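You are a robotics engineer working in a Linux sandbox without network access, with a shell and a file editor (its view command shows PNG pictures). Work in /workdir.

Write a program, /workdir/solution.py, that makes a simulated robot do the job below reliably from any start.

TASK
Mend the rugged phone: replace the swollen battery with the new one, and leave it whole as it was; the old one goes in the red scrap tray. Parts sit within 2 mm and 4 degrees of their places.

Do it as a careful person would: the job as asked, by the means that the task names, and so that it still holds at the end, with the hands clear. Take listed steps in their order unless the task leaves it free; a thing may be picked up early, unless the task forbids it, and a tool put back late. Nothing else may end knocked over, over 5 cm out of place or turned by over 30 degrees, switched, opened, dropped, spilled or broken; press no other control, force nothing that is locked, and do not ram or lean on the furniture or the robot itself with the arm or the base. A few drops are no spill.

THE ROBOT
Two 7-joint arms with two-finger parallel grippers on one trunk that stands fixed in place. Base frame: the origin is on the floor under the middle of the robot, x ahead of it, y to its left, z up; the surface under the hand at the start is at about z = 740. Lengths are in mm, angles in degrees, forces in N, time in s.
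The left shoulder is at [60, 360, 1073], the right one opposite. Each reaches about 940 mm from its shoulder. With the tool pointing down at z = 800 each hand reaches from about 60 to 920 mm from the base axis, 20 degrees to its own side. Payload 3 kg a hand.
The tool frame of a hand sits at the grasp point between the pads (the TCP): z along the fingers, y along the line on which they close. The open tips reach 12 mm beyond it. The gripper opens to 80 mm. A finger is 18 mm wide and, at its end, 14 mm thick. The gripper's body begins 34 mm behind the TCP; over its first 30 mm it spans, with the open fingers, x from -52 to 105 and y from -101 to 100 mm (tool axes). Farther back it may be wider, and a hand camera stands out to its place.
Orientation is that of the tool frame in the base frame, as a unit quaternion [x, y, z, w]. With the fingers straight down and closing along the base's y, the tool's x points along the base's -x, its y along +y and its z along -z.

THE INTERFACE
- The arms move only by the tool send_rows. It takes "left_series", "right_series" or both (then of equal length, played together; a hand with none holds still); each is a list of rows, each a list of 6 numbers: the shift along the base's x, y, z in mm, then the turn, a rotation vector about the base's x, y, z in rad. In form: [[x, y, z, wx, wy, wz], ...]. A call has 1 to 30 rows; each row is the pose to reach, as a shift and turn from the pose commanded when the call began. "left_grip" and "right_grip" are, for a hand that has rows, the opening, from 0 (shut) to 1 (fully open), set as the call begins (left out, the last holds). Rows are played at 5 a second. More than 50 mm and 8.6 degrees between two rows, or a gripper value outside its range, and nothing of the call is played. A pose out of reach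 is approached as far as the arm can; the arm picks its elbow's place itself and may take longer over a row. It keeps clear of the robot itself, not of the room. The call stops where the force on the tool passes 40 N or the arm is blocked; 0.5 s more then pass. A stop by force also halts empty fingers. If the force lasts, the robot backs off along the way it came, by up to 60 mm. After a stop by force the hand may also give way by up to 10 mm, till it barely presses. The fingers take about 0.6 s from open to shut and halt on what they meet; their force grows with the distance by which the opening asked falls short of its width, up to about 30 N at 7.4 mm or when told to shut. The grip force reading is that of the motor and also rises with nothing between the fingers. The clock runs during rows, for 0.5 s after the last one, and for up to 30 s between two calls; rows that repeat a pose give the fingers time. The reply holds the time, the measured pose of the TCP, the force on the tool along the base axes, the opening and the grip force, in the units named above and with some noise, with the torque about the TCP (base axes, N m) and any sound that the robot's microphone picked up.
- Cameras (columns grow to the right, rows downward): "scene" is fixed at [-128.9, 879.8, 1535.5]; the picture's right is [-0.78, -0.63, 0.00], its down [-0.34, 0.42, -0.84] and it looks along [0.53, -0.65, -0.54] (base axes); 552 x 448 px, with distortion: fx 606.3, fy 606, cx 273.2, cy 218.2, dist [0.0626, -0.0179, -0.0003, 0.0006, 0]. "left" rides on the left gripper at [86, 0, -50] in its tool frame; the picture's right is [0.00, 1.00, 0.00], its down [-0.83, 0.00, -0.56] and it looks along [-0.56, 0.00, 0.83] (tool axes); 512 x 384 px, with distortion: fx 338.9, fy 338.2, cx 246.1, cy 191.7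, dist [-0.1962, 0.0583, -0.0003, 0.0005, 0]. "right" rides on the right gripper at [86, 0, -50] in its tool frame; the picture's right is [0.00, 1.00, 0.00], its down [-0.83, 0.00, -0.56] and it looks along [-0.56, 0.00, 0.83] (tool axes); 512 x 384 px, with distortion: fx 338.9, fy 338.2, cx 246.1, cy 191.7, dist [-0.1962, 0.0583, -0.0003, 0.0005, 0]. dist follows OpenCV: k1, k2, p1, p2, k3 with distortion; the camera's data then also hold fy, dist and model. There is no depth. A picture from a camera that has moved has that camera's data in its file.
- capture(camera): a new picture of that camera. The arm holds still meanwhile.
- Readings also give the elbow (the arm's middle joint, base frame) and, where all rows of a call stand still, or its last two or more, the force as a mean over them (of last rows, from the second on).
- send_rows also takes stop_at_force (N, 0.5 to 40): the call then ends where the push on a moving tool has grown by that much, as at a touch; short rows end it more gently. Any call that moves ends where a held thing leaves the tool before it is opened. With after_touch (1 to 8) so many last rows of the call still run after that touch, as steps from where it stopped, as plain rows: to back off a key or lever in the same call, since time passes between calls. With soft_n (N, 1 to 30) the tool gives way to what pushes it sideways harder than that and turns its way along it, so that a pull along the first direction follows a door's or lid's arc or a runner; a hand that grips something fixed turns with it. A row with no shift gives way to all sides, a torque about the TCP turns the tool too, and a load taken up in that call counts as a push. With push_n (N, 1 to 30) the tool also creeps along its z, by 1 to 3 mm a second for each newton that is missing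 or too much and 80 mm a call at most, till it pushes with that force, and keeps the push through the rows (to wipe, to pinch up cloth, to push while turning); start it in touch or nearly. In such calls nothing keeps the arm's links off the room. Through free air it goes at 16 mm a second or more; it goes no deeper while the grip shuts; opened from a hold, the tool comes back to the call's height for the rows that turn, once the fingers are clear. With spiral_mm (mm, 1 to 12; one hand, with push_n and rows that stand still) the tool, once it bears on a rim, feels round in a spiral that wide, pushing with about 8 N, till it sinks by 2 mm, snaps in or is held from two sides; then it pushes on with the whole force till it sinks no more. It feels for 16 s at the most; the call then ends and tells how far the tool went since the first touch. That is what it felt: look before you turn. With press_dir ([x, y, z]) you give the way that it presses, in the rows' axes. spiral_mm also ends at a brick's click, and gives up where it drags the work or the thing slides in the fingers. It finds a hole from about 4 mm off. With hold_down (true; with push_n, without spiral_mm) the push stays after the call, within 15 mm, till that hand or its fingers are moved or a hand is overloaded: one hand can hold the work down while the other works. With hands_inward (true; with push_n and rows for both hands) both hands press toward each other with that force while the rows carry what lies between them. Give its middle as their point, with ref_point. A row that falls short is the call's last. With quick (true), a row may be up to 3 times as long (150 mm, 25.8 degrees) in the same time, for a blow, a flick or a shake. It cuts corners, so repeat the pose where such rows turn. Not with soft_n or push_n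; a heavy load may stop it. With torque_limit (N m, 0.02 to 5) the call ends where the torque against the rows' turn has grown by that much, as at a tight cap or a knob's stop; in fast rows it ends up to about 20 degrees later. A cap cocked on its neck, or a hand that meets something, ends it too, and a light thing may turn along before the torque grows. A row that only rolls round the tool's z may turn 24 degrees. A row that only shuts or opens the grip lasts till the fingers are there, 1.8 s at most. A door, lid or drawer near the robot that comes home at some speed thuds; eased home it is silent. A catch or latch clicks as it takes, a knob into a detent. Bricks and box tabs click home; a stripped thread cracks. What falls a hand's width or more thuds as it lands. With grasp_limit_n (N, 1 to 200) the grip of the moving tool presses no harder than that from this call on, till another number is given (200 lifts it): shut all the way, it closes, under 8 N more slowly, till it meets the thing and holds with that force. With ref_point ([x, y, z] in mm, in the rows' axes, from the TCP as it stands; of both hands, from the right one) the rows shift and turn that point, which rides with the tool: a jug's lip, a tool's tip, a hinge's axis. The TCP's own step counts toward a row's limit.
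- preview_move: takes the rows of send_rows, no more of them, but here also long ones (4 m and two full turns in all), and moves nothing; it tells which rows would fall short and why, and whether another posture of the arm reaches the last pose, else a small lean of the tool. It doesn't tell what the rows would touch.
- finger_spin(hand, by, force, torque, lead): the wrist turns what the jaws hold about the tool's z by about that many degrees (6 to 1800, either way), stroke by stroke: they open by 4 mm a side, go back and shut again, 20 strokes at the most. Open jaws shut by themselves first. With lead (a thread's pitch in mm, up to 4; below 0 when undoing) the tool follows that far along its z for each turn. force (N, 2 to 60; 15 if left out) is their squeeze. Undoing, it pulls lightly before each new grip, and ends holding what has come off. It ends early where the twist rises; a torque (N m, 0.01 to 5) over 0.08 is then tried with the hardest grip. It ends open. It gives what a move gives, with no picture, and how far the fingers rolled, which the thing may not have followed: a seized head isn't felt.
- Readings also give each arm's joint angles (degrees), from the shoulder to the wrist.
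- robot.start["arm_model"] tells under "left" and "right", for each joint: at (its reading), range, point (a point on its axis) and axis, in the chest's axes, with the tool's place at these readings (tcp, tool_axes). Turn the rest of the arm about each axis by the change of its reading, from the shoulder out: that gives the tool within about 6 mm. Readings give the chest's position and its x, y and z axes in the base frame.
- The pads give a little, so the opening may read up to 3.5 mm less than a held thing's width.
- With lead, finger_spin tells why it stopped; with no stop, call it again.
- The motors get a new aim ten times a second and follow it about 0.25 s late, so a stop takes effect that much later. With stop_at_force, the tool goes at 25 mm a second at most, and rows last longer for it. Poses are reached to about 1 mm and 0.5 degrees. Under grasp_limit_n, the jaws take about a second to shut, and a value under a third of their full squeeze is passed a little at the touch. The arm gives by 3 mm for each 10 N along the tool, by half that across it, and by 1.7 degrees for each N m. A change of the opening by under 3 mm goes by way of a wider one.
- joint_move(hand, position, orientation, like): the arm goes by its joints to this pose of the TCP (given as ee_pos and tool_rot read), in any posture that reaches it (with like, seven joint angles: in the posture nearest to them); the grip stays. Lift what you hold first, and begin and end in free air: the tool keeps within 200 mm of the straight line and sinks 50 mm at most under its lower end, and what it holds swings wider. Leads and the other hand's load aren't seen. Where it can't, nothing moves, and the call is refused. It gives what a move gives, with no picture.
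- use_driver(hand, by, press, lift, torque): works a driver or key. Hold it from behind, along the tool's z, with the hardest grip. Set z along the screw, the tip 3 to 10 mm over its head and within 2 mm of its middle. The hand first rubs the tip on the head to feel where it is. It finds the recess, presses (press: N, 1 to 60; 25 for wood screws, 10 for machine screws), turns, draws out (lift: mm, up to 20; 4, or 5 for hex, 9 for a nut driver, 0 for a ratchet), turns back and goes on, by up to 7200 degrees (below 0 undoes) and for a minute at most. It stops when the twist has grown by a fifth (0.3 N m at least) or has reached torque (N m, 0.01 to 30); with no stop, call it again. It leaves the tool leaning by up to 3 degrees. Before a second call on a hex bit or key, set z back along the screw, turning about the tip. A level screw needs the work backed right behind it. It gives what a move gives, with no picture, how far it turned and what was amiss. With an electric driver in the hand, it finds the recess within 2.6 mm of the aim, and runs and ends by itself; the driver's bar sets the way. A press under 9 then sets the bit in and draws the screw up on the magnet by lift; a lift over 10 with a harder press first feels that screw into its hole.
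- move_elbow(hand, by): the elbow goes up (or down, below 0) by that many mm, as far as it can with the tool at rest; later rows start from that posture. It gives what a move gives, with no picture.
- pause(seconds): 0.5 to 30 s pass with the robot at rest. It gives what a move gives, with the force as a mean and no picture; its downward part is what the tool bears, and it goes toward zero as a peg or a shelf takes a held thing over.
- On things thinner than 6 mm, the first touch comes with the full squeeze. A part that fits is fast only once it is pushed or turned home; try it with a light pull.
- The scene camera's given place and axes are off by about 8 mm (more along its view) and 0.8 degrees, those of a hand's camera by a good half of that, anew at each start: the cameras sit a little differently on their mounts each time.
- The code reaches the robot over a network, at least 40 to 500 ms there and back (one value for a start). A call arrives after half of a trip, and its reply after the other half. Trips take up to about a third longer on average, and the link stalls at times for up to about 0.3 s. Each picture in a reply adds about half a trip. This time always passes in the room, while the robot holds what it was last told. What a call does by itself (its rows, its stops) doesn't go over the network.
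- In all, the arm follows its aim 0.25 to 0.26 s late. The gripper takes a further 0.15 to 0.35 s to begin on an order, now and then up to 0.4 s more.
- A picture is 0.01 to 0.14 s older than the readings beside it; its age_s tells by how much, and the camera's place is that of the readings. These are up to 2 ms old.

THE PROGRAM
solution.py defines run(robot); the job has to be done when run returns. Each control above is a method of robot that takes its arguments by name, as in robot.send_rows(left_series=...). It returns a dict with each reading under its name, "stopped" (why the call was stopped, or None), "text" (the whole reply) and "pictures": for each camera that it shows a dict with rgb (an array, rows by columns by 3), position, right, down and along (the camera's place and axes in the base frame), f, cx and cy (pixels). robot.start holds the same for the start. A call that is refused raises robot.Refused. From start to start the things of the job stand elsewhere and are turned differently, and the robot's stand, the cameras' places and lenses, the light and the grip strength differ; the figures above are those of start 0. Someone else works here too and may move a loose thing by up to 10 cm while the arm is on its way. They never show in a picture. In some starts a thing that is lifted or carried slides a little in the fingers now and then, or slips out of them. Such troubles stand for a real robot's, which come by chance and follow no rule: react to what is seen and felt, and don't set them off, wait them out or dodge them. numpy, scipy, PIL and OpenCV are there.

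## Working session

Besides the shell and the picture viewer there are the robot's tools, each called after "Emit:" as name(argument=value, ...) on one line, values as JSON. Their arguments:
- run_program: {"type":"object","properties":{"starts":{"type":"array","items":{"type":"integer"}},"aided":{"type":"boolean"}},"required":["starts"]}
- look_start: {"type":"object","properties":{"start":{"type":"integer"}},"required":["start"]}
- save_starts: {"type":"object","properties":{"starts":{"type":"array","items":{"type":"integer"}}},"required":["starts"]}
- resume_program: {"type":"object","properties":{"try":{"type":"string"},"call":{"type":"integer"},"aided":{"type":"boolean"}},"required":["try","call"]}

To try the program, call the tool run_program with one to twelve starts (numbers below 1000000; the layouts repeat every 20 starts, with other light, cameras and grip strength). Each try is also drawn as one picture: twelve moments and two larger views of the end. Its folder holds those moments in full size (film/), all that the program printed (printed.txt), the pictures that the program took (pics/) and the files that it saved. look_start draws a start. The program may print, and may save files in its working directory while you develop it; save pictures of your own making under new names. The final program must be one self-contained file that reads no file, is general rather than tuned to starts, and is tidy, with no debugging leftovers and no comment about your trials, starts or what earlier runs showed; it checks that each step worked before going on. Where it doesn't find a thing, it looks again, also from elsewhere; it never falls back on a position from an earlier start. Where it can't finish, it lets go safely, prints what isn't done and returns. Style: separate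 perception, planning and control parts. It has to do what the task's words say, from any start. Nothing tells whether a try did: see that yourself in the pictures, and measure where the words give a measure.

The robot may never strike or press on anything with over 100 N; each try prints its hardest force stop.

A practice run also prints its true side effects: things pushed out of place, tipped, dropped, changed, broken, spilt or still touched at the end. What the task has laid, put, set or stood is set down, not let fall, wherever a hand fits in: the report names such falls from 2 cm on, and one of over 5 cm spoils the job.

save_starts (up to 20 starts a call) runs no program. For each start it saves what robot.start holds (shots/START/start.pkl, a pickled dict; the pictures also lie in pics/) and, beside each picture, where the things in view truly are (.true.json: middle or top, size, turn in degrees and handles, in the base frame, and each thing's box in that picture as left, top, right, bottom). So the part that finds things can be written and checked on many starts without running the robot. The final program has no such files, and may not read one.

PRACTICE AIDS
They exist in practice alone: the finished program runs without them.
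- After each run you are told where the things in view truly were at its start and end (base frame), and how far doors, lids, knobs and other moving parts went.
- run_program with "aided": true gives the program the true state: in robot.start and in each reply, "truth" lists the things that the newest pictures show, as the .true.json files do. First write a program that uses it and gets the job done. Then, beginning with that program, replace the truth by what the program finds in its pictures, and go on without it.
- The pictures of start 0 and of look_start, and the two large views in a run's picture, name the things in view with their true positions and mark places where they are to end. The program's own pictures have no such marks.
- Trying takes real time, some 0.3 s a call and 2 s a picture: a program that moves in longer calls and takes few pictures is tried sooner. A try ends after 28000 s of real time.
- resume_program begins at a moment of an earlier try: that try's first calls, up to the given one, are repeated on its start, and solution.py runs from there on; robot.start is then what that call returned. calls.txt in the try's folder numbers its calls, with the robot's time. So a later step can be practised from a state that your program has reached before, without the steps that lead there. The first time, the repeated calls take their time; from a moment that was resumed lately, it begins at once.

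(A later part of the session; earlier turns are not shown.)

```bash
cd /workdir && ls && ls runs 2>/dev/null; cat aided1.py
```

```text
aided1.py
ba0.py
exp1.py
exp2.py
exp3.py
exp4.py
exp5.py
exp6.py
exp7.py
exp8.py
geo0.py
lib0.py
mont.py
my
ort0.py
pics
runs
shots
solution.py
start0
wall.py
002_start1
003_start0
004_start0
005_start0
006_start0
007_start0
008_start0
009_start0
010_start0
011_start1
011_start14
011_start2
011_start3
011_start6
011_start9
import numpy as np, cv2, json, pickle
from scipy.spatial.transform import Rotation as Rot
DOWN = Rot.from_quat([0, 1, 0, 0])
def orient(yaw=0, pitch=0):
    return Rot.from_euler('z', yaw, degrees=True) * Rot.from_euler('y', pitch, degrees=True) * DOWN
KNOWN = ('time_s', 'left_ee', 'right_ee', 'left_tool', 'right_tool', 'left_force:', 'right_force:', 'left_torque', 'right_torque', 'left_gr', 'right_gr', 'left_joint', 'right_joint', 'left_elbow', 'right_elbow', 'chest', 'left joints', 'right joints','left_mean','right_mean','right_still')
T={}; SHOTS=[]
class Arm:
    def __init__(s, robot, hand):
        s.r, s.h = robot, hand; s.last = robot.start; s.sync()
    def sync(s): s.p, s.R = s.pos, s.rot
    pos = property(lambda s: np.array(s.last[s.h + '_ee_pos'], float))
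    rot = property(lambda s: Rot.from_quat(s.last[s.h + '_tool_rot']))
    width = property(lambda s: s.last[s.h + '_grip_width'])
    def log(s, tag):
        l = s.last; h = s.h; e = (s.rot * DOWN.inv()).as_euler('xyz', degrees=True)
        ex=[x[:130] for x in l['text'].split('\n') if not x.startswith(KNOWN)]
        print(f"{h[0]} {tag:8s} t={l['time_s']:.1f} pos={l[h+'_ee_pos']} err={np.round(s.pos-s.p,1).tolist()} rpy={np.round(e,1).tolist()} F={l.get(h+'_mean force',l[h+'_force'])} w={l[h+'_grip_width']} gf={l[h+'_grasp_force']} {ex}")
    def go(s, p=None, R=None, step=40, turn=8, grip=None, hold=0, tag='', free=True, **kw):
        p = s.p if p is None else np.array(p, float); R = s.R if R is None else R
        d = p - s.p; w = (R * s.R.inv()).as_rotvec()
        n = max(1, int(np.ceil(np.linalg.norm(d) / step)), int(np.ceil(np.degrees(np.linalg.norm(w)) / turn)))
        if n + hold > 30:
            s.go(s.p + d / 2, Rot.from_rotvec(w / 2) * s.R, step, turn, grip, 0, tag, free, **kw)
            if s.last['stopped']: return s.last
            return s.go(p, R, step, turn, grip, hold, tag, free, **kw)
        rows = [[float(x) for x in np.r_[d, w] * k / n] for k in range(1, n + 1)]; rows += [rows[-1]] * hold
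        a = {s.h + '_series': rows}
        if grip is not None: a[s.h + '_grip'] = float(grip) / 80
        s.last = s.r.send_rows(**a, **kw); s.p, s.R = p, R
        s.log(tag)
        if s.last['stopped'] or (free and np.linalg.norm(s.pos - p) > 2.0): s.p = s.pos
        if (s.rot * R.inv()).magnitude() > 0.02: s.R = s.rot
        note(s.last, s)
        return s.last
    def look(s, target, dist, R, tag='', grip=None):
        along = R.apply([-0.56, 0, 0.83]); along /= np.linalg.norm(along)
        s.go(np.array(target, float) - along * dist - R.apply([86, 0, -50]), R, hold=1, tag=tag, grip=grip)
        s.snap(tag)
    def snap(s, tag):
        r = s.r.capture(camera=s.h); note(r, s)
        pic=dict(r['pictures'][s.h]); pic['rgb']=cv2.imencode('.png',pic['rgb'])[1]
        SHOTS.append(dict(tag=tag, pic=pic, truth=r['truth'], reading={k:v for k,v in s.last.items() if k not in ('truth','pictures','text')}))
def note(r, arm):
    t=r.get('truth') or []
    if isinstance(t,dict): t=t['things']
    for x in t:
        if 'centre' not in x or 'yaw' not in x: continue
        o=T.get(x['name'])
        if o is None or np.linalg.norm(np.array(o['centre'])-x['centre'])>1.5 or abs(o['yaw']-x['yaw'])>1 or o['tilt']!=x['tilt']:
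            print('      TRUTH',x['name'],x['centre'],x['yaw'],x['tilt'],'rel',np.round(np.array(x['centre'])-arm.pos,1).tolist())
        T[x['name']]=x
def cen(n): return np.array(T[n]['centre'],float)
def yaw(n): return (T[n]['yaw']+90+180)%360-180
def foot(n): return T[n]['foot_top_z'][0]
class Lost(Exception): pass
def run(robot):
    try: job(robot)
    except Lost as e: print('LOST',e)
    pickle.dump(SHOTS,open('shots.pkl','wb'))
def job(robot):
    L = Arm(robot, 'left'); H = Arm(robot, 'right'); note(robot.start, L)
    B = cen('phone repair board'); park=[450,B[1]-400,1050]
    H.go(park, orient(170), tag='park', grip=20)
    L.look([B[0],B[1],749],440,orient(0,20),'overview')
    ph=cen('rugged phone')+[0,0,12]
    for y,p,d in ((0,20,180),(45,0,170),(0,-15,170),(-80,0,160),(0,0,165)): L.look(ph,d,orient(y,p),'calib')
    def hold():
        ph=cen('rugged phone'); hp=np.array([ph[0]+58,ph[1],793.])
        H.go(hp+[35,0,110], orient(180,-25), tag='hover')
        H.go(hp+[0,0,6], step=25, hold=1, tag='near')
        H.go(hp+[0,0,-5], step=1.5, stop_at_force=2, tag='touch')
        H.go(hold=3, push_n=8, hold_down=True, press_dir=[0,0,-1], tag='hold', free=False)
    def unhold():
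        H.go(H.p+[8,0,25], step=12, tag='off'); H.go(H.p+[27,0,85], tag='off'); H.go(park, orient(170), tag='park')
    def check(n):
        if L.width<20: raise Lost(n)
    def pick(n, w, dx=0, lean=0, pull=False):
        for k in range(3):
            c=cen(n); L.go([c[0]-5,c[1],foot(n)+90], orient(0,0), hold=1, grip=80, tag='look'); L.snap('look '+n)
            if np.linalg.norm(cen(n)-c)<5: break
        c=cen(n); a=np.radians(yaw(n)); zg=foot(n)+1.0+12*np.cos(np.radians(lean))+9*np.sin(np.radians(lean))
        g=np.array([c[0]+dx*np.cos(a),c[1]+dx*np.sin(a),zg])
        L.go(g+[0,0,22], orient(yaw(n),-lean), grip=w+7, hold=1, tag='above'); L.snap('above '+n)
        L.go(g, step=4, stop_at_force=4, tag='descend')
        L.go(grip=0, hold=4, tag='shut'); L.snap('held0 '+n)
        if pull:
            hold(); L.go(L.p+[0,0,8], step=1, hold=1, tag='pull'); check(n); unhold()
        L.go([L.p[0],L.p[1],783+zg-foot(n) if not pull else 783+zg-764], step=8, hold=1, tag='lift'); L.snap('held1 '+n); check(n)
    def put(n, xy, z, w, R=None):
        off=L.pos-cen(n)
        if R is not None: off[:2]=0
        L.go([xy[0]+off[0],xy[1]+off[1],L.p[2]], R, step=25, hold=1, tag='carry'); L.snap('held2 '+n); check(n)
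        L.go(L.p+[0,0,z-3-foot(n)], step=3, stop_at_force=2, tag='down'); check(n)
        L.go(grip=w+8, hold=3, tag='open')
        L.go(L.p+[0,0,30], step=15, tag='up')
        L.go(L.p+[0,0,45], hold=1, tag='up', grip=80); L.snap('placed '+n)
    def spot(taken):
        for dx,dy in ((60,110),(60,-110),(-60,-110),(60,-160),(60,160)):
            p=B[:2]+[dx,dy]
            if all(np.linalg.norm(p-q)>r for q,r in taken): return p
    def insert(n, w, seat, snapfit):
        tgt=cen('rugged phone')[:2]+[-15.6,0]
        if R0.get(n): pass
        L.go([tgt[0],tgt[1],L.p[2]], orient(0,0), step=25, hold=1, tag='carry'); L.snap('held2 '+n); check(n)
        off=L.pos-cen(n); off[1]=0
        if abs(off[0])<1.2: off[0]=0
        gz=L.pos[2]-foot(n)
        p=np.array([tgt[0]+off[0],tgt[1],seat+gz+(8 if n!='phone back cover' else 16)])
        L.go(p, step=5, hold=1, tag='hover')
        for k in range(3):
            e=(p-L.pos)*[1,1,0]
            if np.linalg.norm(e)<0.35: break
            L.go(L.p+e*0.5, hold=1, tag='fine')
        L.snap('held3 '+n)
        L.go([L.p[0],L.p[1],seat+gz-3], step=1.5, stop_at_force=2, tag='down'); check(n)
        print('   gap',L.pos[2]-seat-gz)
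        if L.pos[2]-seat-gz>2.5:
            L.go(hold=5, push_n=12 if snapfit else 6, spiral_mm=3, tag='SPIRAL', free=False); L.sync()
        elif snapfit:
            L.go(hold=8, push_n=16, tag='push', free=False); L.sync()
        print('   gap',L.pos[2]-seat-gz)
        L.snap('held4 '+n)
        L.go(grip=w+8, hold=3, tag='open')
        L.go(L.p+[0,0,30], step=15, tag='up')
        L.go(L.p+[0,0,45], hold=1, tag='up', grip=80); L.snap('placed '+n)
    R0={}
    s1=spot([(cen('red scrap tray')[:2],125),(cen('new battery')[:2],90)])
    pick('phone back cover',58,-16,11,True); put('phone back cover',s1,749,58)
    s2=spot([(cen('red scrap tray')[:2],105),(cen('new battery')[:2],75),(s1,90)])
    L.go([ph[0]-20,ph[1],850],orient(),tag='look',hold=1); L.snap('phone')
    pick('inner seal lid',46,-12,11,True); put('inner seal lid',s2,749,46)
    c=cen('red scrap tray'); L.go([c[0],c[1],880],orient(),tag='look',hold=1); L.snap('tray')
    L.go([ph[0]-20,ph[1],850],orient(),tag='look',hold=1); L.snap('phone')
    pick('swollen battery',36)
    put('swollen battery',cen('red scrap tray')[:2],753,36,orient((yaw('red scrap tray')+130)%180-130))
    L.go([ph[0]-20,ph[1],850],orient(),tag='look',hold=1); L.snap('phone')
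    pick('new battery',36); insert('new battery',36,764,False)
    pick('inner seal lid',46); insert('inner seal lid',46,764,True)
    pick('phone back cover',58); insert('phone back cover',58,764,True)
    L.look([B[0],B[1],749],440,orient(0,20),'overview')
```

```bash
cd /workdir && cat geo0.py && cat ba0.py && cat mont.py
```

```text
import numpy as np, cv2, json, glob
from scipy.spatial.transform import Rotation as Rot
from scipy.optimize import least_squares
class Pic:
    def __init__(s, f):
        s.f=f; s.rgb=cv2.imread(f)[:,:,::-1].copy(); j=json.load(open(f[:-4]+'.json'))
        s.j=j; s.pos=np.array(j['position']); A=np.array([j['right'],j['down'],j['along']]).T
        u,_,vt=np.linalg.svd(A); s.A=u@vt
    def pose(s,m):
        return s.pos+s.A@m[:3], s.A@Rot.from_rotvec(m[3:]).as_matrix()
    def proj(s,P,m):
        c,A=s.pose(m); q=(np.asarray(P,float)-c)@A; x=q[...,0]/q[...,2]; y=q[...,1]/q[...,2]
        k1,k2,p1,p2,k3=s.j['dist']; r=x*x+y*y; d=1+k1*r+k2*r*r
        return np.stack([s.j['f']*(x*d+2*p1*x*y+p2*(r+2*x*x))+s.j['cx'], s.j['fy']*(y*d+p1*(r+2*y*y)+2*p2*x*y)+s.j['cy']],-1)
    def ortho(s,m,x0,x1,y0,y1,z,res=0.2):
        X,Y=np.meshgrid(np.arange(x0,x1,res),np.arange(y1,y0,-res))
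        uv=s.proj(np.stack([X,Y,np.full_like(X,z)],-1),m).astype(np.float32)
        return cv2.remap(s.rgb,uv[...,0],uv[...,1],cv2.INTER_CUBIC)
from geo0 import *
files=[f'runs/003_start0/pics/{n:03d}_left.png' for n in (20,22,25,27,30,33,35,38,40,42,45)]
pics=[Pic(f) for f in files]
m=np.zeros(6)
# planar matching on the phone's top, by ECC against a reference ortho
def bright(p,m,P,r):
    o=p.ortho(m,P[0]-r,P[0]+r,P[1]-r,P[1]+r,P[2],0.1).astype(float)
    g=cv2.GaussianBlur(o[...,0]+o[...,1],(0,0),2)
    t=(np.median(g)+np.percentile(g,99))/2
    n,lab,st,cen=cv2.connectedComponentsWithStats((g>t).astype(np.uint8))
    k=1+np.argmax(st[1:,4]); c=cen[k]
    return np.array([P[0]-r+c[0]*0.1,P[1]+r-c[1]*0.1,P[2]]), 2*np.sqrt(st[k,4]/np.pi)*0.1
F=np.array([537,59,778.])
use=[0,1,2,3,4,5,6,7]
for it in range(4):
    obs=[]
    for i in use:
        P,d=bright(pics[i],m,F,10 if it==0 else 7); obs.append(pics[i].proj(P,m)); print(i,P.round(2),round(d,2))
    def res(v):
        return np.concatenate([(pics[i].proj([v[6],v[7],778],v[:6])-o) for i,o in zip(use,obs)]+[v[:3]/40,v[3:6]/0.08])
    r=least_squares(res,np.r_[m,F[:2]]); m=r.x[:6]; F[:2]=r.x[6:]
    print(m[:3],np.degrees(m[3:]),F,np.round(r.fun,2))
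np.save('my/m0.npy',m)
import sys, cv2, numpy as np
def mont(files, out, cols=3, scale=1.0, crop=None):
    ims=[]
    for f in files:
        im=cv2.imread(f)
        if crop: im=im[crop[1]:crop[3],crop[0]:crop[2]]
        im=cv2.resize(im,None,fx=scale,fy=scale,interpolation=cv2.INTER_CUBIC)
        cv2.putText(im,f.split('/')[-1][:-4]+' '+f.split('/')[1],(4,14),0,0.45,(0,255,255),1)
        ims.append(im)
    h=max(i.shape[0] for i in ims); w=max(i.shape[1] for i in ims)
    ims=[cv2.copyMakeBorder(i,0,h-i.shape[0],0,w-i.shape[1],0) for i in ims]
    while len(ims)%cols: ims.append(np.zeros_like(ims[0]))
    cv2.imwrite(out,np.vstack([np.hstack(ims[i:i+cols]) for i in range(0,len(ims),cols)]))
if __name__=='__main__':
    mont(sys.argv[4:],sys.argv[1],int(sys.argv[2]),float(sys.argv[3]))
```

```bash
cd /workdir && ls runs/011_start1 runs/011_start1/film && cut -c1-230 runs/011_start1/printed.txt | head -120
```

```text
runs/011_start1:
calls.txt
film
film.png
pics
printed.txt
shots.pkl
solution.py

runs/011_start1/film:
00_0s.png
01_13s.png
02_32s.png
03_43s.png
04_55s.png
05_67s.png
06_84s.png
07_97s.png
08_109s.png
09_123s.png
10_150s.png
11_164s.png
      TRUTH new battery [403.0, 45.0, 762.0] -90.0 0 rel [-235.8, -74.6, -258.9]
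      TRUTH phone back cover [467.0, -75.0, 771.0] -90.0 0 rel [-171.8, -194.6, -249.9]
      TRUTH rugged phone leaflet [773.0, -88.0, 873.0] -97.0 0 rel [134.2, -207.6, -147.9]
      TRUTH red scrap tray [401.0, -210.0, 760.0] -90.0 0 rel [-237.8, -329.6, -260.9]
      TRUTH rugged phone [483.0, -75.0, 766.0] -90.0 0 rel [-155.8, -194.6, -254.9]
      TRUTH phone repair board [473.0, -75.0, 750.0] -90.0 0 rel [-165.8, -194.6, -270.9]
r park     t=5.0 pos=[450.5, -474.2, 1050.7] err=[0.5, 0.8, 0.7] rpy=[-0.3, -0.0, 170.4] F=[-0.5, 0.5, 0.1] w=20.2 gf=0.1 []
l overview t=7.5 pos=[430.3, -75.8, 1100.1] err=[0.1, -0.8, 0.6] rpy=[0.1, 19.9, 0.0] F=[-0.3, 0.4, -0.4] w=80.0 gf=0.1 []
l calib    t=9.9 pos=[503.2, -76.1, 877.4] err=[0.1, -1.1, 1.2] rpy=[0.1, 20.0, 0.1] F=[0.7, -0.5, -1.0] w=80.0 gf=0.0 []
l calib    t=12.5 pos=[476.5, -82.2, 870.2] err=[-0.1, -0.8, 1.3] rpy=[-0.2, 0.2, 44.9] F=[0.1, 0.0, 0.0] w=80.0 gf=0.1 []
l calib    t=14.9 pos=[450.4, -75.6, 863.5] err=[-0.3, -0.6, 0.0] rpy=[-0.3, -14.9, 0.1] F=[0.0, -1.5, -0.6] w=80.0 gf=0.0 []
l calib    t=18.3 pos=[482.4, -71.7, 860.2] err=[0.0, -0.1, -0.4] rpy=[0.1, -0.1, -80.0] F=[0.5, 0.6, -0.2] w=80.0 gf=0.0 []
l calib    t=21.6 pos=[476.5, -75.8, 865.0] err=[-0.2, -0.8, 0.2] rpy=[-0.2, 0.2, -0.2] F=[-0.5, -0.2, -0.3] w=80.0 gf=0.0 []
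l look     t=23.0 pos=[462.4, -74.6, 854.1] err=[0.4, 0.4, 0.1] rpy=[-0.1, 0.2, -0.3] F=[-0.4, -0.1, -0.9] w=80.0 gf=0.0 []
l above    t=24.5 pos=[452.4, -75.8, 801.8] err=[1.4, -0.8, 1.3] rpy=[0.0, -10.9, -0.1] F=[0.6, -0.4, -0.3] w=65.1 gf=0.0 []
l descend  t=26.7 pos=[450.0, -74.1, 778.0] err=[-1.0, 0.9, -0.5] rpy=[0.0, -10.9, -0.1] F=[-0.5, -0.1, 0.3] w=65.1 gf=0.1 []
l shut     t=28.8 pos=[450.0, -74.5, 777.2] err=[-1.0, 0.5, -1.3] rpy=[0.1, -10.9, -0.1] F=[-0.01, -0.52, -0.08] w=57.6 gf=23.8 []
r hover    t=32.1 pos=[577.8, -75.4, 904.1] err=[1.8, -0.4, 1.1] rpy=[0.2, -25.1, -179.9] F=[0.5, 0.1, 1.7] w=20.2 gf=0.0 []
r near     t=34.0 pos=[538.5, -75.6, 798.2] err=[-2.5, -0.6, -0.8] rpy=[-0.0, -25.0, -179.9] F=[0.6, -0.1, 0.4] w=20.2 gf=0.1 []
r touch    t=35.9 pos=[540.3, -75.0, 793.0] err=[-0.7, 0.0, 5.0] rpy=[-0.0, -25.0, -179.9] F=[1.0, 0.0, 0.7] w=20.2 gf=0.0 ["stopped in row 6 (right hand): the force on the tool changed by as much as was asked; the commanded pose 
r hold     t=37.4 pos=[540.3, -75.0, 792.8] err=[0.0, 0.0, -0.2] rpy=[-0.0, -25.0, -179.9] F=[-1.61, -2.59, 7.76] w=20.2 gf=0.1 []
l pull     t=39.9 pos=[449.7, -73.9, 786.2] err=[-1.3, 1.1, -0.3] rpy=[0.0, -10.9, -0.1] F=[1.4, -0.4, 0.0] w=57.2 gf=23.1 ['heard: pop']
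      TRUTH phone back cover [467.0, -74.0, 779.0] -90.0 2 rel [17.3, -0.1, -7.2]
      TRUTH rugged phone [483.0, -74.0, 769.0] -90.0 3 rel [33.3, -0.1, -17.2]
r off      t=41.3 pos=[548.5, -74.6, 814.8] err=[0.2, 0.4, -3.2] rpy=[-0.0, -25.0, -179.9] F=[0.3, -0.4, -0.3] w=20.2 gf=0.1 []
      TRUTH rugged phone [483.0, -75.0, 769.0] -91.0 4 rel [-65.5, -0.4, -45.8]
r off      t=42.8 pos=[576.5, -74.2, 898.2] err=[1.0, 0.4, -1.6] rpy=[-0.0, -25.0, -179.9] F=[0.3, 0.3, -0.1] w=20.2 gf=0.1 []
r park     t=45.8 pos=[449.5, -475.5, 1050.4] err=[-0.5, -0.5, 0.4] rpy=[0.0, -0.1, 170.1] F=[-0.1, -0.6, -0.8] w=20.2 gf=0.0 []
      TRUTH rugged phone [483.0, -75.0, 769.0] -91.0 5 rel [33.5, 400.5, -281.4]
l lift     t=47.1 pos=[450.2, -73.8, 796.7] err=[-0.8, 1.2, -0.8] rpy=[0.0, -10.9, -0.1] F=[-0.5, -0.3, 0.3] w=57.2 gf=23.6 []
      TRUTH phone back cover [467.0, -74.0, 790.0] -90.0 2 rel [16.8, -0.2, -6.7]
      TRUTH inner seal lid [467.0, -75.0, 774.0] -91.0 5 rel [16.8, -1.2, -22.7]
l carry    t=49.5 pos=[515.7, 36.7, 796.8] err=[-0.5, 1.5, -0.7] rpy=[0.0, -10.9, -0.1] F=[-0.1, 0.6, -0.3] w=57.2 gf=23.4 []
      TRUTH inner seal lid [467.0, -71.0, 774.0] -93.0 3 rel [-48.7, -107.7, -22.8]
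      TRUTH phone back cover [533.0, 37.0, 790.0] -90.0 2 rel [17.3, 0.3, -6.8]
      TRUTH rugged phone [483.0, -72.0, 769.0] -93.0 3 rel [-32.7, -108.7, -27.8]
l down     t=53.0 pos=[514.7, 35.7, 764.4] err=[-1.5, 0.5, 1.9] rpy=[0.0, -10.9, -0.1] F=[0.1, 0.0, -0.3] w=57.2 gf=23.6 ["stopped in row 12 (left hand): the force on the tool changed by as much as was asked; the commanded pose no
      TRUTH phone back cover [532.0, 36.0, 758.0] -90.0 2 rel [17.3, 0.3, -6.4]
l open     t=54.9 pos=[514.8, 35.8, 764.5] err=[0.1, 0.1, 0.1] rpy=[0.0, -10.9, -0.1] F=[-0.11, -0.07, -0.02] w=66.6 gf=0.0 []
      TRUTH phone back cover [532.0, 36.0, 756.0] -90.0 0 rel [17.2, 0.2, -8.5]
l up       t=56.0 pos=[514.8, 35.7, 793.6] err=[0.1, 0.0, -0.8] rpy=[0.0, -10.9, -0.2] F=[0.4, -0.5, -0.1] w=66.6 gf=0.1 []
l up       t=57.4 pos=[514.8, 36.5, 839.6] err=[0.1, 0.8, 0.2] rpy=[0.0, -10.9, -0.1] F=[0.1, 0.7, -0.3] w=80.1 gf=0.1 []
l look     t=59.3 pos=[462.7, -75.5, 851.2] err=[-0.3, -0.5, 1.2] rpy=[0.1, 0.2, 0.0] F=[0.8, 0.1, 0.7] w=80.1 gf=0.1 []
l look     t=60.7 pos=[461.5, -70.5, 856.8] err=[-0.5, 0.5, 0.8] rpy=[0.0, 0.1, 0.0] F=[-1.0, -1.1, 0.1] w=80.1 gf=0.0 []
l above    t=62.3 pos=[455.7, -69.8, 802.9] err=[0.7, 0.6, 0.4] rpy=[0.3, -10.7, -2.9] F=[0.5, -0.4, 0.6] w=52.9 gf=0.0 []
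l descend  t=64.7 pos=[455.4, -69.6, 783.5] err=[0.4, 0.8, 3.0] rpy=[0.3, -10.7, -3.0] F=[-0.6, 0.8, 1.0] w=52.9 gf=0.0 ["stopped in row 6 (left hand): the force on the tool changed by as much as was asked; the commanded pose now 
l shut     t=66.8 pos=[455.4, -69.7, 783.8] err=[0.0, -0.1, 0.3] rpy=[0.2, -11.0, -3.0] F=[-0.23, 0.54, 1.31] w=45.1 gf=24.3 []
r hover    t=70.2 pos=[575.1, -69.8, 901.6] err=[-0.9, 1.2, -1.4] rpy=[0.4, -25.1, 179.8] F=[0.5, 0.3, 0.8] w=20.2 gf=0.0 []
r near     t=72.1 pos=[541.5, -73.5, 801.2] err=[0.5, -2.5, 2.2] rpy=[0.2, -25.2, 179.8] F=[0.6, -0.8, 0.1] w=20.2 gf=0.0 []
r touch    t=74.2 pos=[541.2, -70.5, 793.4] err=[0.2, 0.5, 5.4] rpy=[0.2, -25.2, 179.8] F=[-0.1, 1.2, 0.1] w=20.2 gf=0.1 ["stopped in row 7 (right hand): the force on the tool changed by as much as was asked; the commanded pose no
r hold     t=75.7 pos=[541.3, -70.2, 793.1] err=[0.1, 0.3, -0.3] rpy=[-0.0, -25.2, -179.9] F=[-3.36, -1.87, 8.23] w=19.6 gf=0.3 []
l pull     t=78.2 pos=[454.9, -69.9, 791.9] err=[-0.5, -0.3, 0.4] rpy=[0.2, -10.9, -3.0] F=[0.0, 0.4, -0.1] w=45.1 gf=24.0 ['heard: pop']
      TRUTH inner seal lid [467.0, -71.0, 783.0] -93.0 4 rel [12.1, -1.1, -8.9]
r off      t=79.5 pos=[550.0, -71.2, 814.3] err=[0.8, -0.7, -4.1] rpy=[0.1, -25.2, 180.0] F=[-0.6, -1.6, 0.8] w=20.3 gf=0.0 []
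r off      t=80.7 pos=[576.7, -70.5, 900.7] err=[-0.3, 0.7, 1.4] rpy=[0.2, -25.1, 179.8] F=[0.1, -0.6, 0.2] w=20.3 gf=0.1 []
r park     t=84.1 pos=[448.7, -474.5, 1050.4] err=[-1.3, 0.5, 0.4] rpy=[0.0, -0.1, 170.0] F=[0.0, 0.1, -0.7] w=20.3 gf=0.1 []
l lift     t=85.2 pos=[454.5, -70.5, 799.9] err=[-0.9, -0.9, 0.4] rpy=[0.2, -10.9, -3.0] F=[0.1, 0.1, 0.0] w=45.1 gf=24.7 []
      TRUTH inner seal lid [466.0, -71.0, 791.0] -93.0 4 rel [11.5, -0.5, -8.9]
      TRUTH swollen battery [467.0, -70.0, 773.0] -94.0 3 rel [12.5, 0.5, -26.9]
l carry    t=87.5 pos=[520.8, -184.3, 799.7] err=[-0.7, 0.2, 0.2] rpy=[0.2, -10.9, -3.0] F=[0.2, 1.1, 0.5] w=45.1 gf=24.2 []
      TRUTH inner seal lid [533.0, -185.0, 791.0] -93.0 4 rel [12.2, -0.7, -8.7]
l down     t=91.2 pos=[520.7, -184.5, 766.2] err=[-0.8, 0.0, 2.7] rpy=[0.1, -10.9, -3.0] F=[-0.7, 0.7, 0.3] w=45.1 gf=24.9 ["stopped in row 12 (left hand): the force on the tool changed by as much as was asked; the commanded pose 
      TRUTH inner seal lid [533.0, -185.0, 757.0] -93.0 3 rel [12.3, -0.5, -9.2]
l open     t=93.0 pos=[521.6, -183.5, 766.1] err=[0.9, 1.0, -0.1] rpy=[0.2, -10.9, -3.0] F=[-0.05, 0.12, 0.07] w=54.2 gf=0.1 []
      TRUTH inner seal lid [534.0, -184.0, 755.0] -93.0 0 rel [12.4, -0.5, -11.1]
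l up       t=94.1 pos=[521.3, -184.2, 796.6] err=[0.6, 0.3, 0.4] rpy=[0.2, -10.9, -3.0] F=[-0.3, -0.9, -0.2] w=54.2 gf=0.0 []
l up       t=95.4 pos=[520.9, -184.8, 841.3] err=[0.2, -0.3, 0.1] rpy=[0.2, -10.9, -3.0] F=[0.2, 0.8, -1.0] w=80.0 gf=0.1 []
l look     t=97.4 pos=[402.6, -212.2, 878.7] err=[1.6, -2.2, -1.3] rpy=[0.1, 0.1, 0.0] F=[0.7, 0.0, -0.5] w=80.0 gf=0.1 []
l look     t=99.5 pos=[462.6, -72.4, 851.9] err=[-0.4, 2.6, 1.9] rpy=[0.1, 0.2, 0.0] F=[-0.7, -0.2, -0.1] w=80.0 gf=0.1 []
l look     t=100.9 pos=[462.8, -70.5, 855.5] err=[-0.2, -0.5, -0.5] rpy=[0.2, 0.2, 0.0] F=[0.5, -0.1, -0.5] w=80.0 gf=0.0 []
l above    t=102.4 pos=[469.3, -70.5, 801.5] err=[1.3, -0.5, 0.5] rpy=[0.0, -0.1, -3.9] F=[0.4, -0.7, 0.3] w=42.9 gf=0.1 []
l descend  t=104.9 pos=[468.4, -70.6, 781.4] err=[0.4, -0.6, 2.4] rpy=[0.0, -0.1, -3.9] F=[-0.9, 0.1, 0.2] w=42.9 gf=0.1 ["stopped in row 6 (left hand): the force on the tool changed by as much as was asked; the commanded pose now
l shut     t=106.9 pos=[467.7, -70.0, 781.6] err=[-0.7, 0.6, 0.2] rpy=[0.0, -0.1, -3.9] F=[-0.06, 0.07, 0.28] w=35.5 gf=24.4 []
l lift     t=108.5 pos=[467.8, -70.3, 795.5] err=[-0.6, 0.3, 0.5] rpy=[0.0, -0.1, -3.9] F=[-0.2, 0.0, -0.9] w=35.5 gf=23.2 []
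      TRUTH swollen battery [468.0, -70.0, 787.0] -94.0 3 rel [0.2, 0.3, -8.5]
l carry    t=111.0 pos=[400.6, -209.7, 794.6] err=[-0.4, 0.3, -0.4] rpy=[-0.1, -0.1, 0.0] F=[0.7, -0.2, 0.2] w=35.5 gf=24.2 []
      TRUTH swollen battery [401.0, -210.0, 786.0] -90.0 3 rel [0.4, -0.3, -8.6]
l down     t=114.2 pos=[400.3, -209.7, 767.6] err=[-0.7, 0.3, 2.6] rpy=[0.0, -0.1, 0.0] F=[0.8, -0.4, 0.0] w=35.5 gf=23.7 ["stopped in row 10 (left hand): the force on the tool changed by as much as was asked; the commanded pose n
      TRUTH swollen battery [400.0, -210.0, 759.0] -90.0 3 rel [-0.3, -0.3, -8.6]
l open     t=116.1 pos=[400.3, -209.7, 767.5] err=[0.0, 0.0, -0.1] rpy=[0.0, -0.1, 0.0] F=[0.08, 0.01, 0.2] w=44.2 gf=0.0 []
      TRUTH swollen battery [401.0, -210.0, 758.0] -90.0 0 rel [0.7, -0.3, -9.5]
l up       t=117.2 pos=[400.7, -209.9, 798.3] err=[0.4, -0.2, 0.7] rpy=[0.0, -0.1, 0.0] F=[0.8, -0.3, 0.1] w=44.2 gf=0.0 []
l up       t=118.9 pos=[401.6, -209.2, 844.4] err=[1.3, 0.5, 1.8] rpy=[0.0, -0.1, 0.0] F=[1.1, 0.3, -0.6] w=80.3 gf=0.0 []
l look     t=120.9 pos=[460.1, -74.3, 848.3] err=[-2.9, 0.7, -1.7] rpy=[-0.1, -0.1, 0.0] F=[0.4, -1.0, -0.6] w=80.3 gf=0.0 []
l look     t=122.8 pos=[400.8, 43.0, 847.4] err=[2.8, -2.0, 0.4] rpy=[-0.1, -0.1, 0.0] F=[0.4, 0.9, 0.4] w=80.3 gf=0.0 []
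l above    t=124.4 pos=[402.5, 45.7, 791.2] err=[-0.5, 0.7, -0.8] rpy=[0.0, 0.0, 0.0] F=[-0.1, 0.0, -0.7] w=43.1 gf=0.1 []
l descend  t=126.6 pos=[401.8, 45.3, 769.4] err=[-1.2, 0.3, -0.6] rpy=[0.0, -0.1, 0.0] F=[-0.8, -0.4, 0.0] w=43.1 gf=0.0 []
l shut     t=128.7 pos=[401.7, 45.3, 769.4] err=[-1.3, 0.3, -0.6] rpy=[0.0, -0.1, 0.0] F=[0.1, 0.01, 0.1] w=35.5 gf=24.4 []
l lift     t=130.7 pos=[402.3, 45.6, 795.9] err=[-0.7, 0.6, -0.1] rpy=[0.0, -0.1, 0.0] F=[1.0, -0.3, -0.6] w=35.5 gf=24.0 []
      TRUTH new battery [404.0, 46.0, 788.0] -90.0 0 rel [1.7, 0.4, -7.9]
l carry    t=133.0 pos=[465.6, -71.3, 795.0] err=[-1.8, -0.3, -1.0] rpy=[0.2, 0.0, 0.0] F=[-0.2, 0.6, -1.2] w=35.5 gf=24.1 []
      TRUTH new battery [467.0, -71.0, 788.0] -90.0 0 rel [1.4, 0.3, -7.0]
l hover    t=134.8 pos=[466.2, -70.4, 785.7] err=[0.2, 0.6, 1.7] rpy=[0.2, 0.0, 0.0] F=[-0.1, -0.1, 0.9] w=35.5 gf=23.9 []
      TRUTH new battery [468.0, -70.0, 778.0] -90.0 0 rel [1.8, 0.4, -7.7]
l fine     t=135.9 pos=[466.1, -70.4, 785.7] err=[0.2, 0.9, 1.7] rpy=[0.2, 0.0, 0.0] F=[-0.3, 0.7, 0.9] w=35.5 gf=23.7 []
l fine     t=137.0 pos=[466.2, -70.5, 785.7] err=[0.4, 1.1, 1.7] rpy=[0.2, 0.0, 0.0] F=[0.3, -0.1, 2.8] w=35.5 gf=24.1 []
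l fine     t=138.1 pos=[466.0, -70.8, 785.6] err=[-0.1, -0.0, -0.1] rpy=[0.3, 0.0, 0.0] F=[1.2, 2.3, 1.7] w=35.5 gf=24.1 []
      TRUTH rugged phone [483.0, -72.0, 769.0] -93.0 4 rel [17.0, -1.2, -16.6]
l down     t=139.6 pos=[465.9, -70.7, 785.7] err=[-0.2, 0.0, 12.7] rpy=[0.2, 0.1, 0.0] F=[0.5, 1.3, 0.5] w=35.5 gf=23.4 ["stopped in row 3 (left hand): the force on the tool changed by as much as was asked; the commanded pose now 
      TRUTH rugged phone [483.0, -72.0, 769.0] -93.0 3 rel [17.1, -1.3, -16.7]
   gap 9.700000000000045
l SPIRAL   t=149.4 pos=[465.8, -74.8, 781.4] err=[-0.1, -4.1, -4.3] rpy=[0.6, 0.1, -1.1] F=[-0.59, 0.34, 5.08] w=35.5 gf=23.9 ['the left tool went since the first touch: [0.0, -4.2, -4.2]', 'stopped in row 6 (left hand): it sank a
      TRUTH new battery [467.0, -75.0, 774.0] -91.0 2 rel [1.2, -0.2, -7.4]
      TRUTH rugged phone [483.0, -75.0, 769.0] -90.0 3 rel [17.2, -0.2, -12.4]
   gap 5.399999999999977
l open     t=151.8 pos=[465.8, -74.8, 781.4] err=[0.0, 0.0, 0.0] rpy=[0.6, 0.1, -1.1] F=[-0.02, 0.13, 0.03] w=44.5 gf=0.0 []
      TRUTH new battery [467.0, -75.0, 773.0] -91.0 3 rel [1.2, -0.2, -8.4]
l up       t=152.9 pos=[465.9, -74.5, 810.0] err=[0.1, 0.3, -1.4] rpy=[0.6, 0.1, -1.1] F=[-1.0, -0.7, 0.0] w=44.5 gf=0.0 []
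l up       t=154.2 pos=[466.2, -75.3, 854.4] err=[0.4, -0.5, -2.0] rpy=[0.6, 0.0, -1.1] F=[0.9, -0.1, 0.4] w=80.2 gf=0.0 []
l look     t=156.1 pos=[527.7, -183.4, 840.8] err=[-1.3, 0.6, 1.8] rpy=[-0.0, 0.1, -0.1] F=[0.6, -0.3, 0.4] w=80.2 gf=0.2 []
l above    t=157.7 pos=[535.5, -183.5, 782.8] err=[1.5, 0.5, -1.2] rpy=[-0.1, -0.1, -3.3] F=[-0.2, -0.3, -0.1] w=53.0 gf=0.0 []
      TRUTH inner seal lid [568.0, -236.0, 755.0] -100.0 0 rel [32.5, -52.5, -27.8]
l descend  t=159.7 pos=[535.6, -184.2, 773.0] err=[1.6, -0.2, 11.0] rpy=[-0.2, -0.2, -3.3] F=[0.6, 0.6, 0.7] w=53.0 gf=0.0 ["stopped in row 5 (left hand): the force on the tool changed by as much as was asked; the commanded pose n
l shut     t=162.0 pos=[535.5, -184.3, 773.2] err=[-0.1, -0.1, 0.2] rpy=[-0.2, -0.2, -3.3] F=[0.14, 0.21, 0.13] w=0.0 gf=14.4 []
l lift     t=163.8 pos=[535.3, -184.6, 796.5] err=[-0.3, -0.4, 0.5] rpy=[-0.2, -0.2, -3.3] F=[-0.6, -0.4, -0.9] w=0.0 gf=14.4 []
LOST inner seal lid
```

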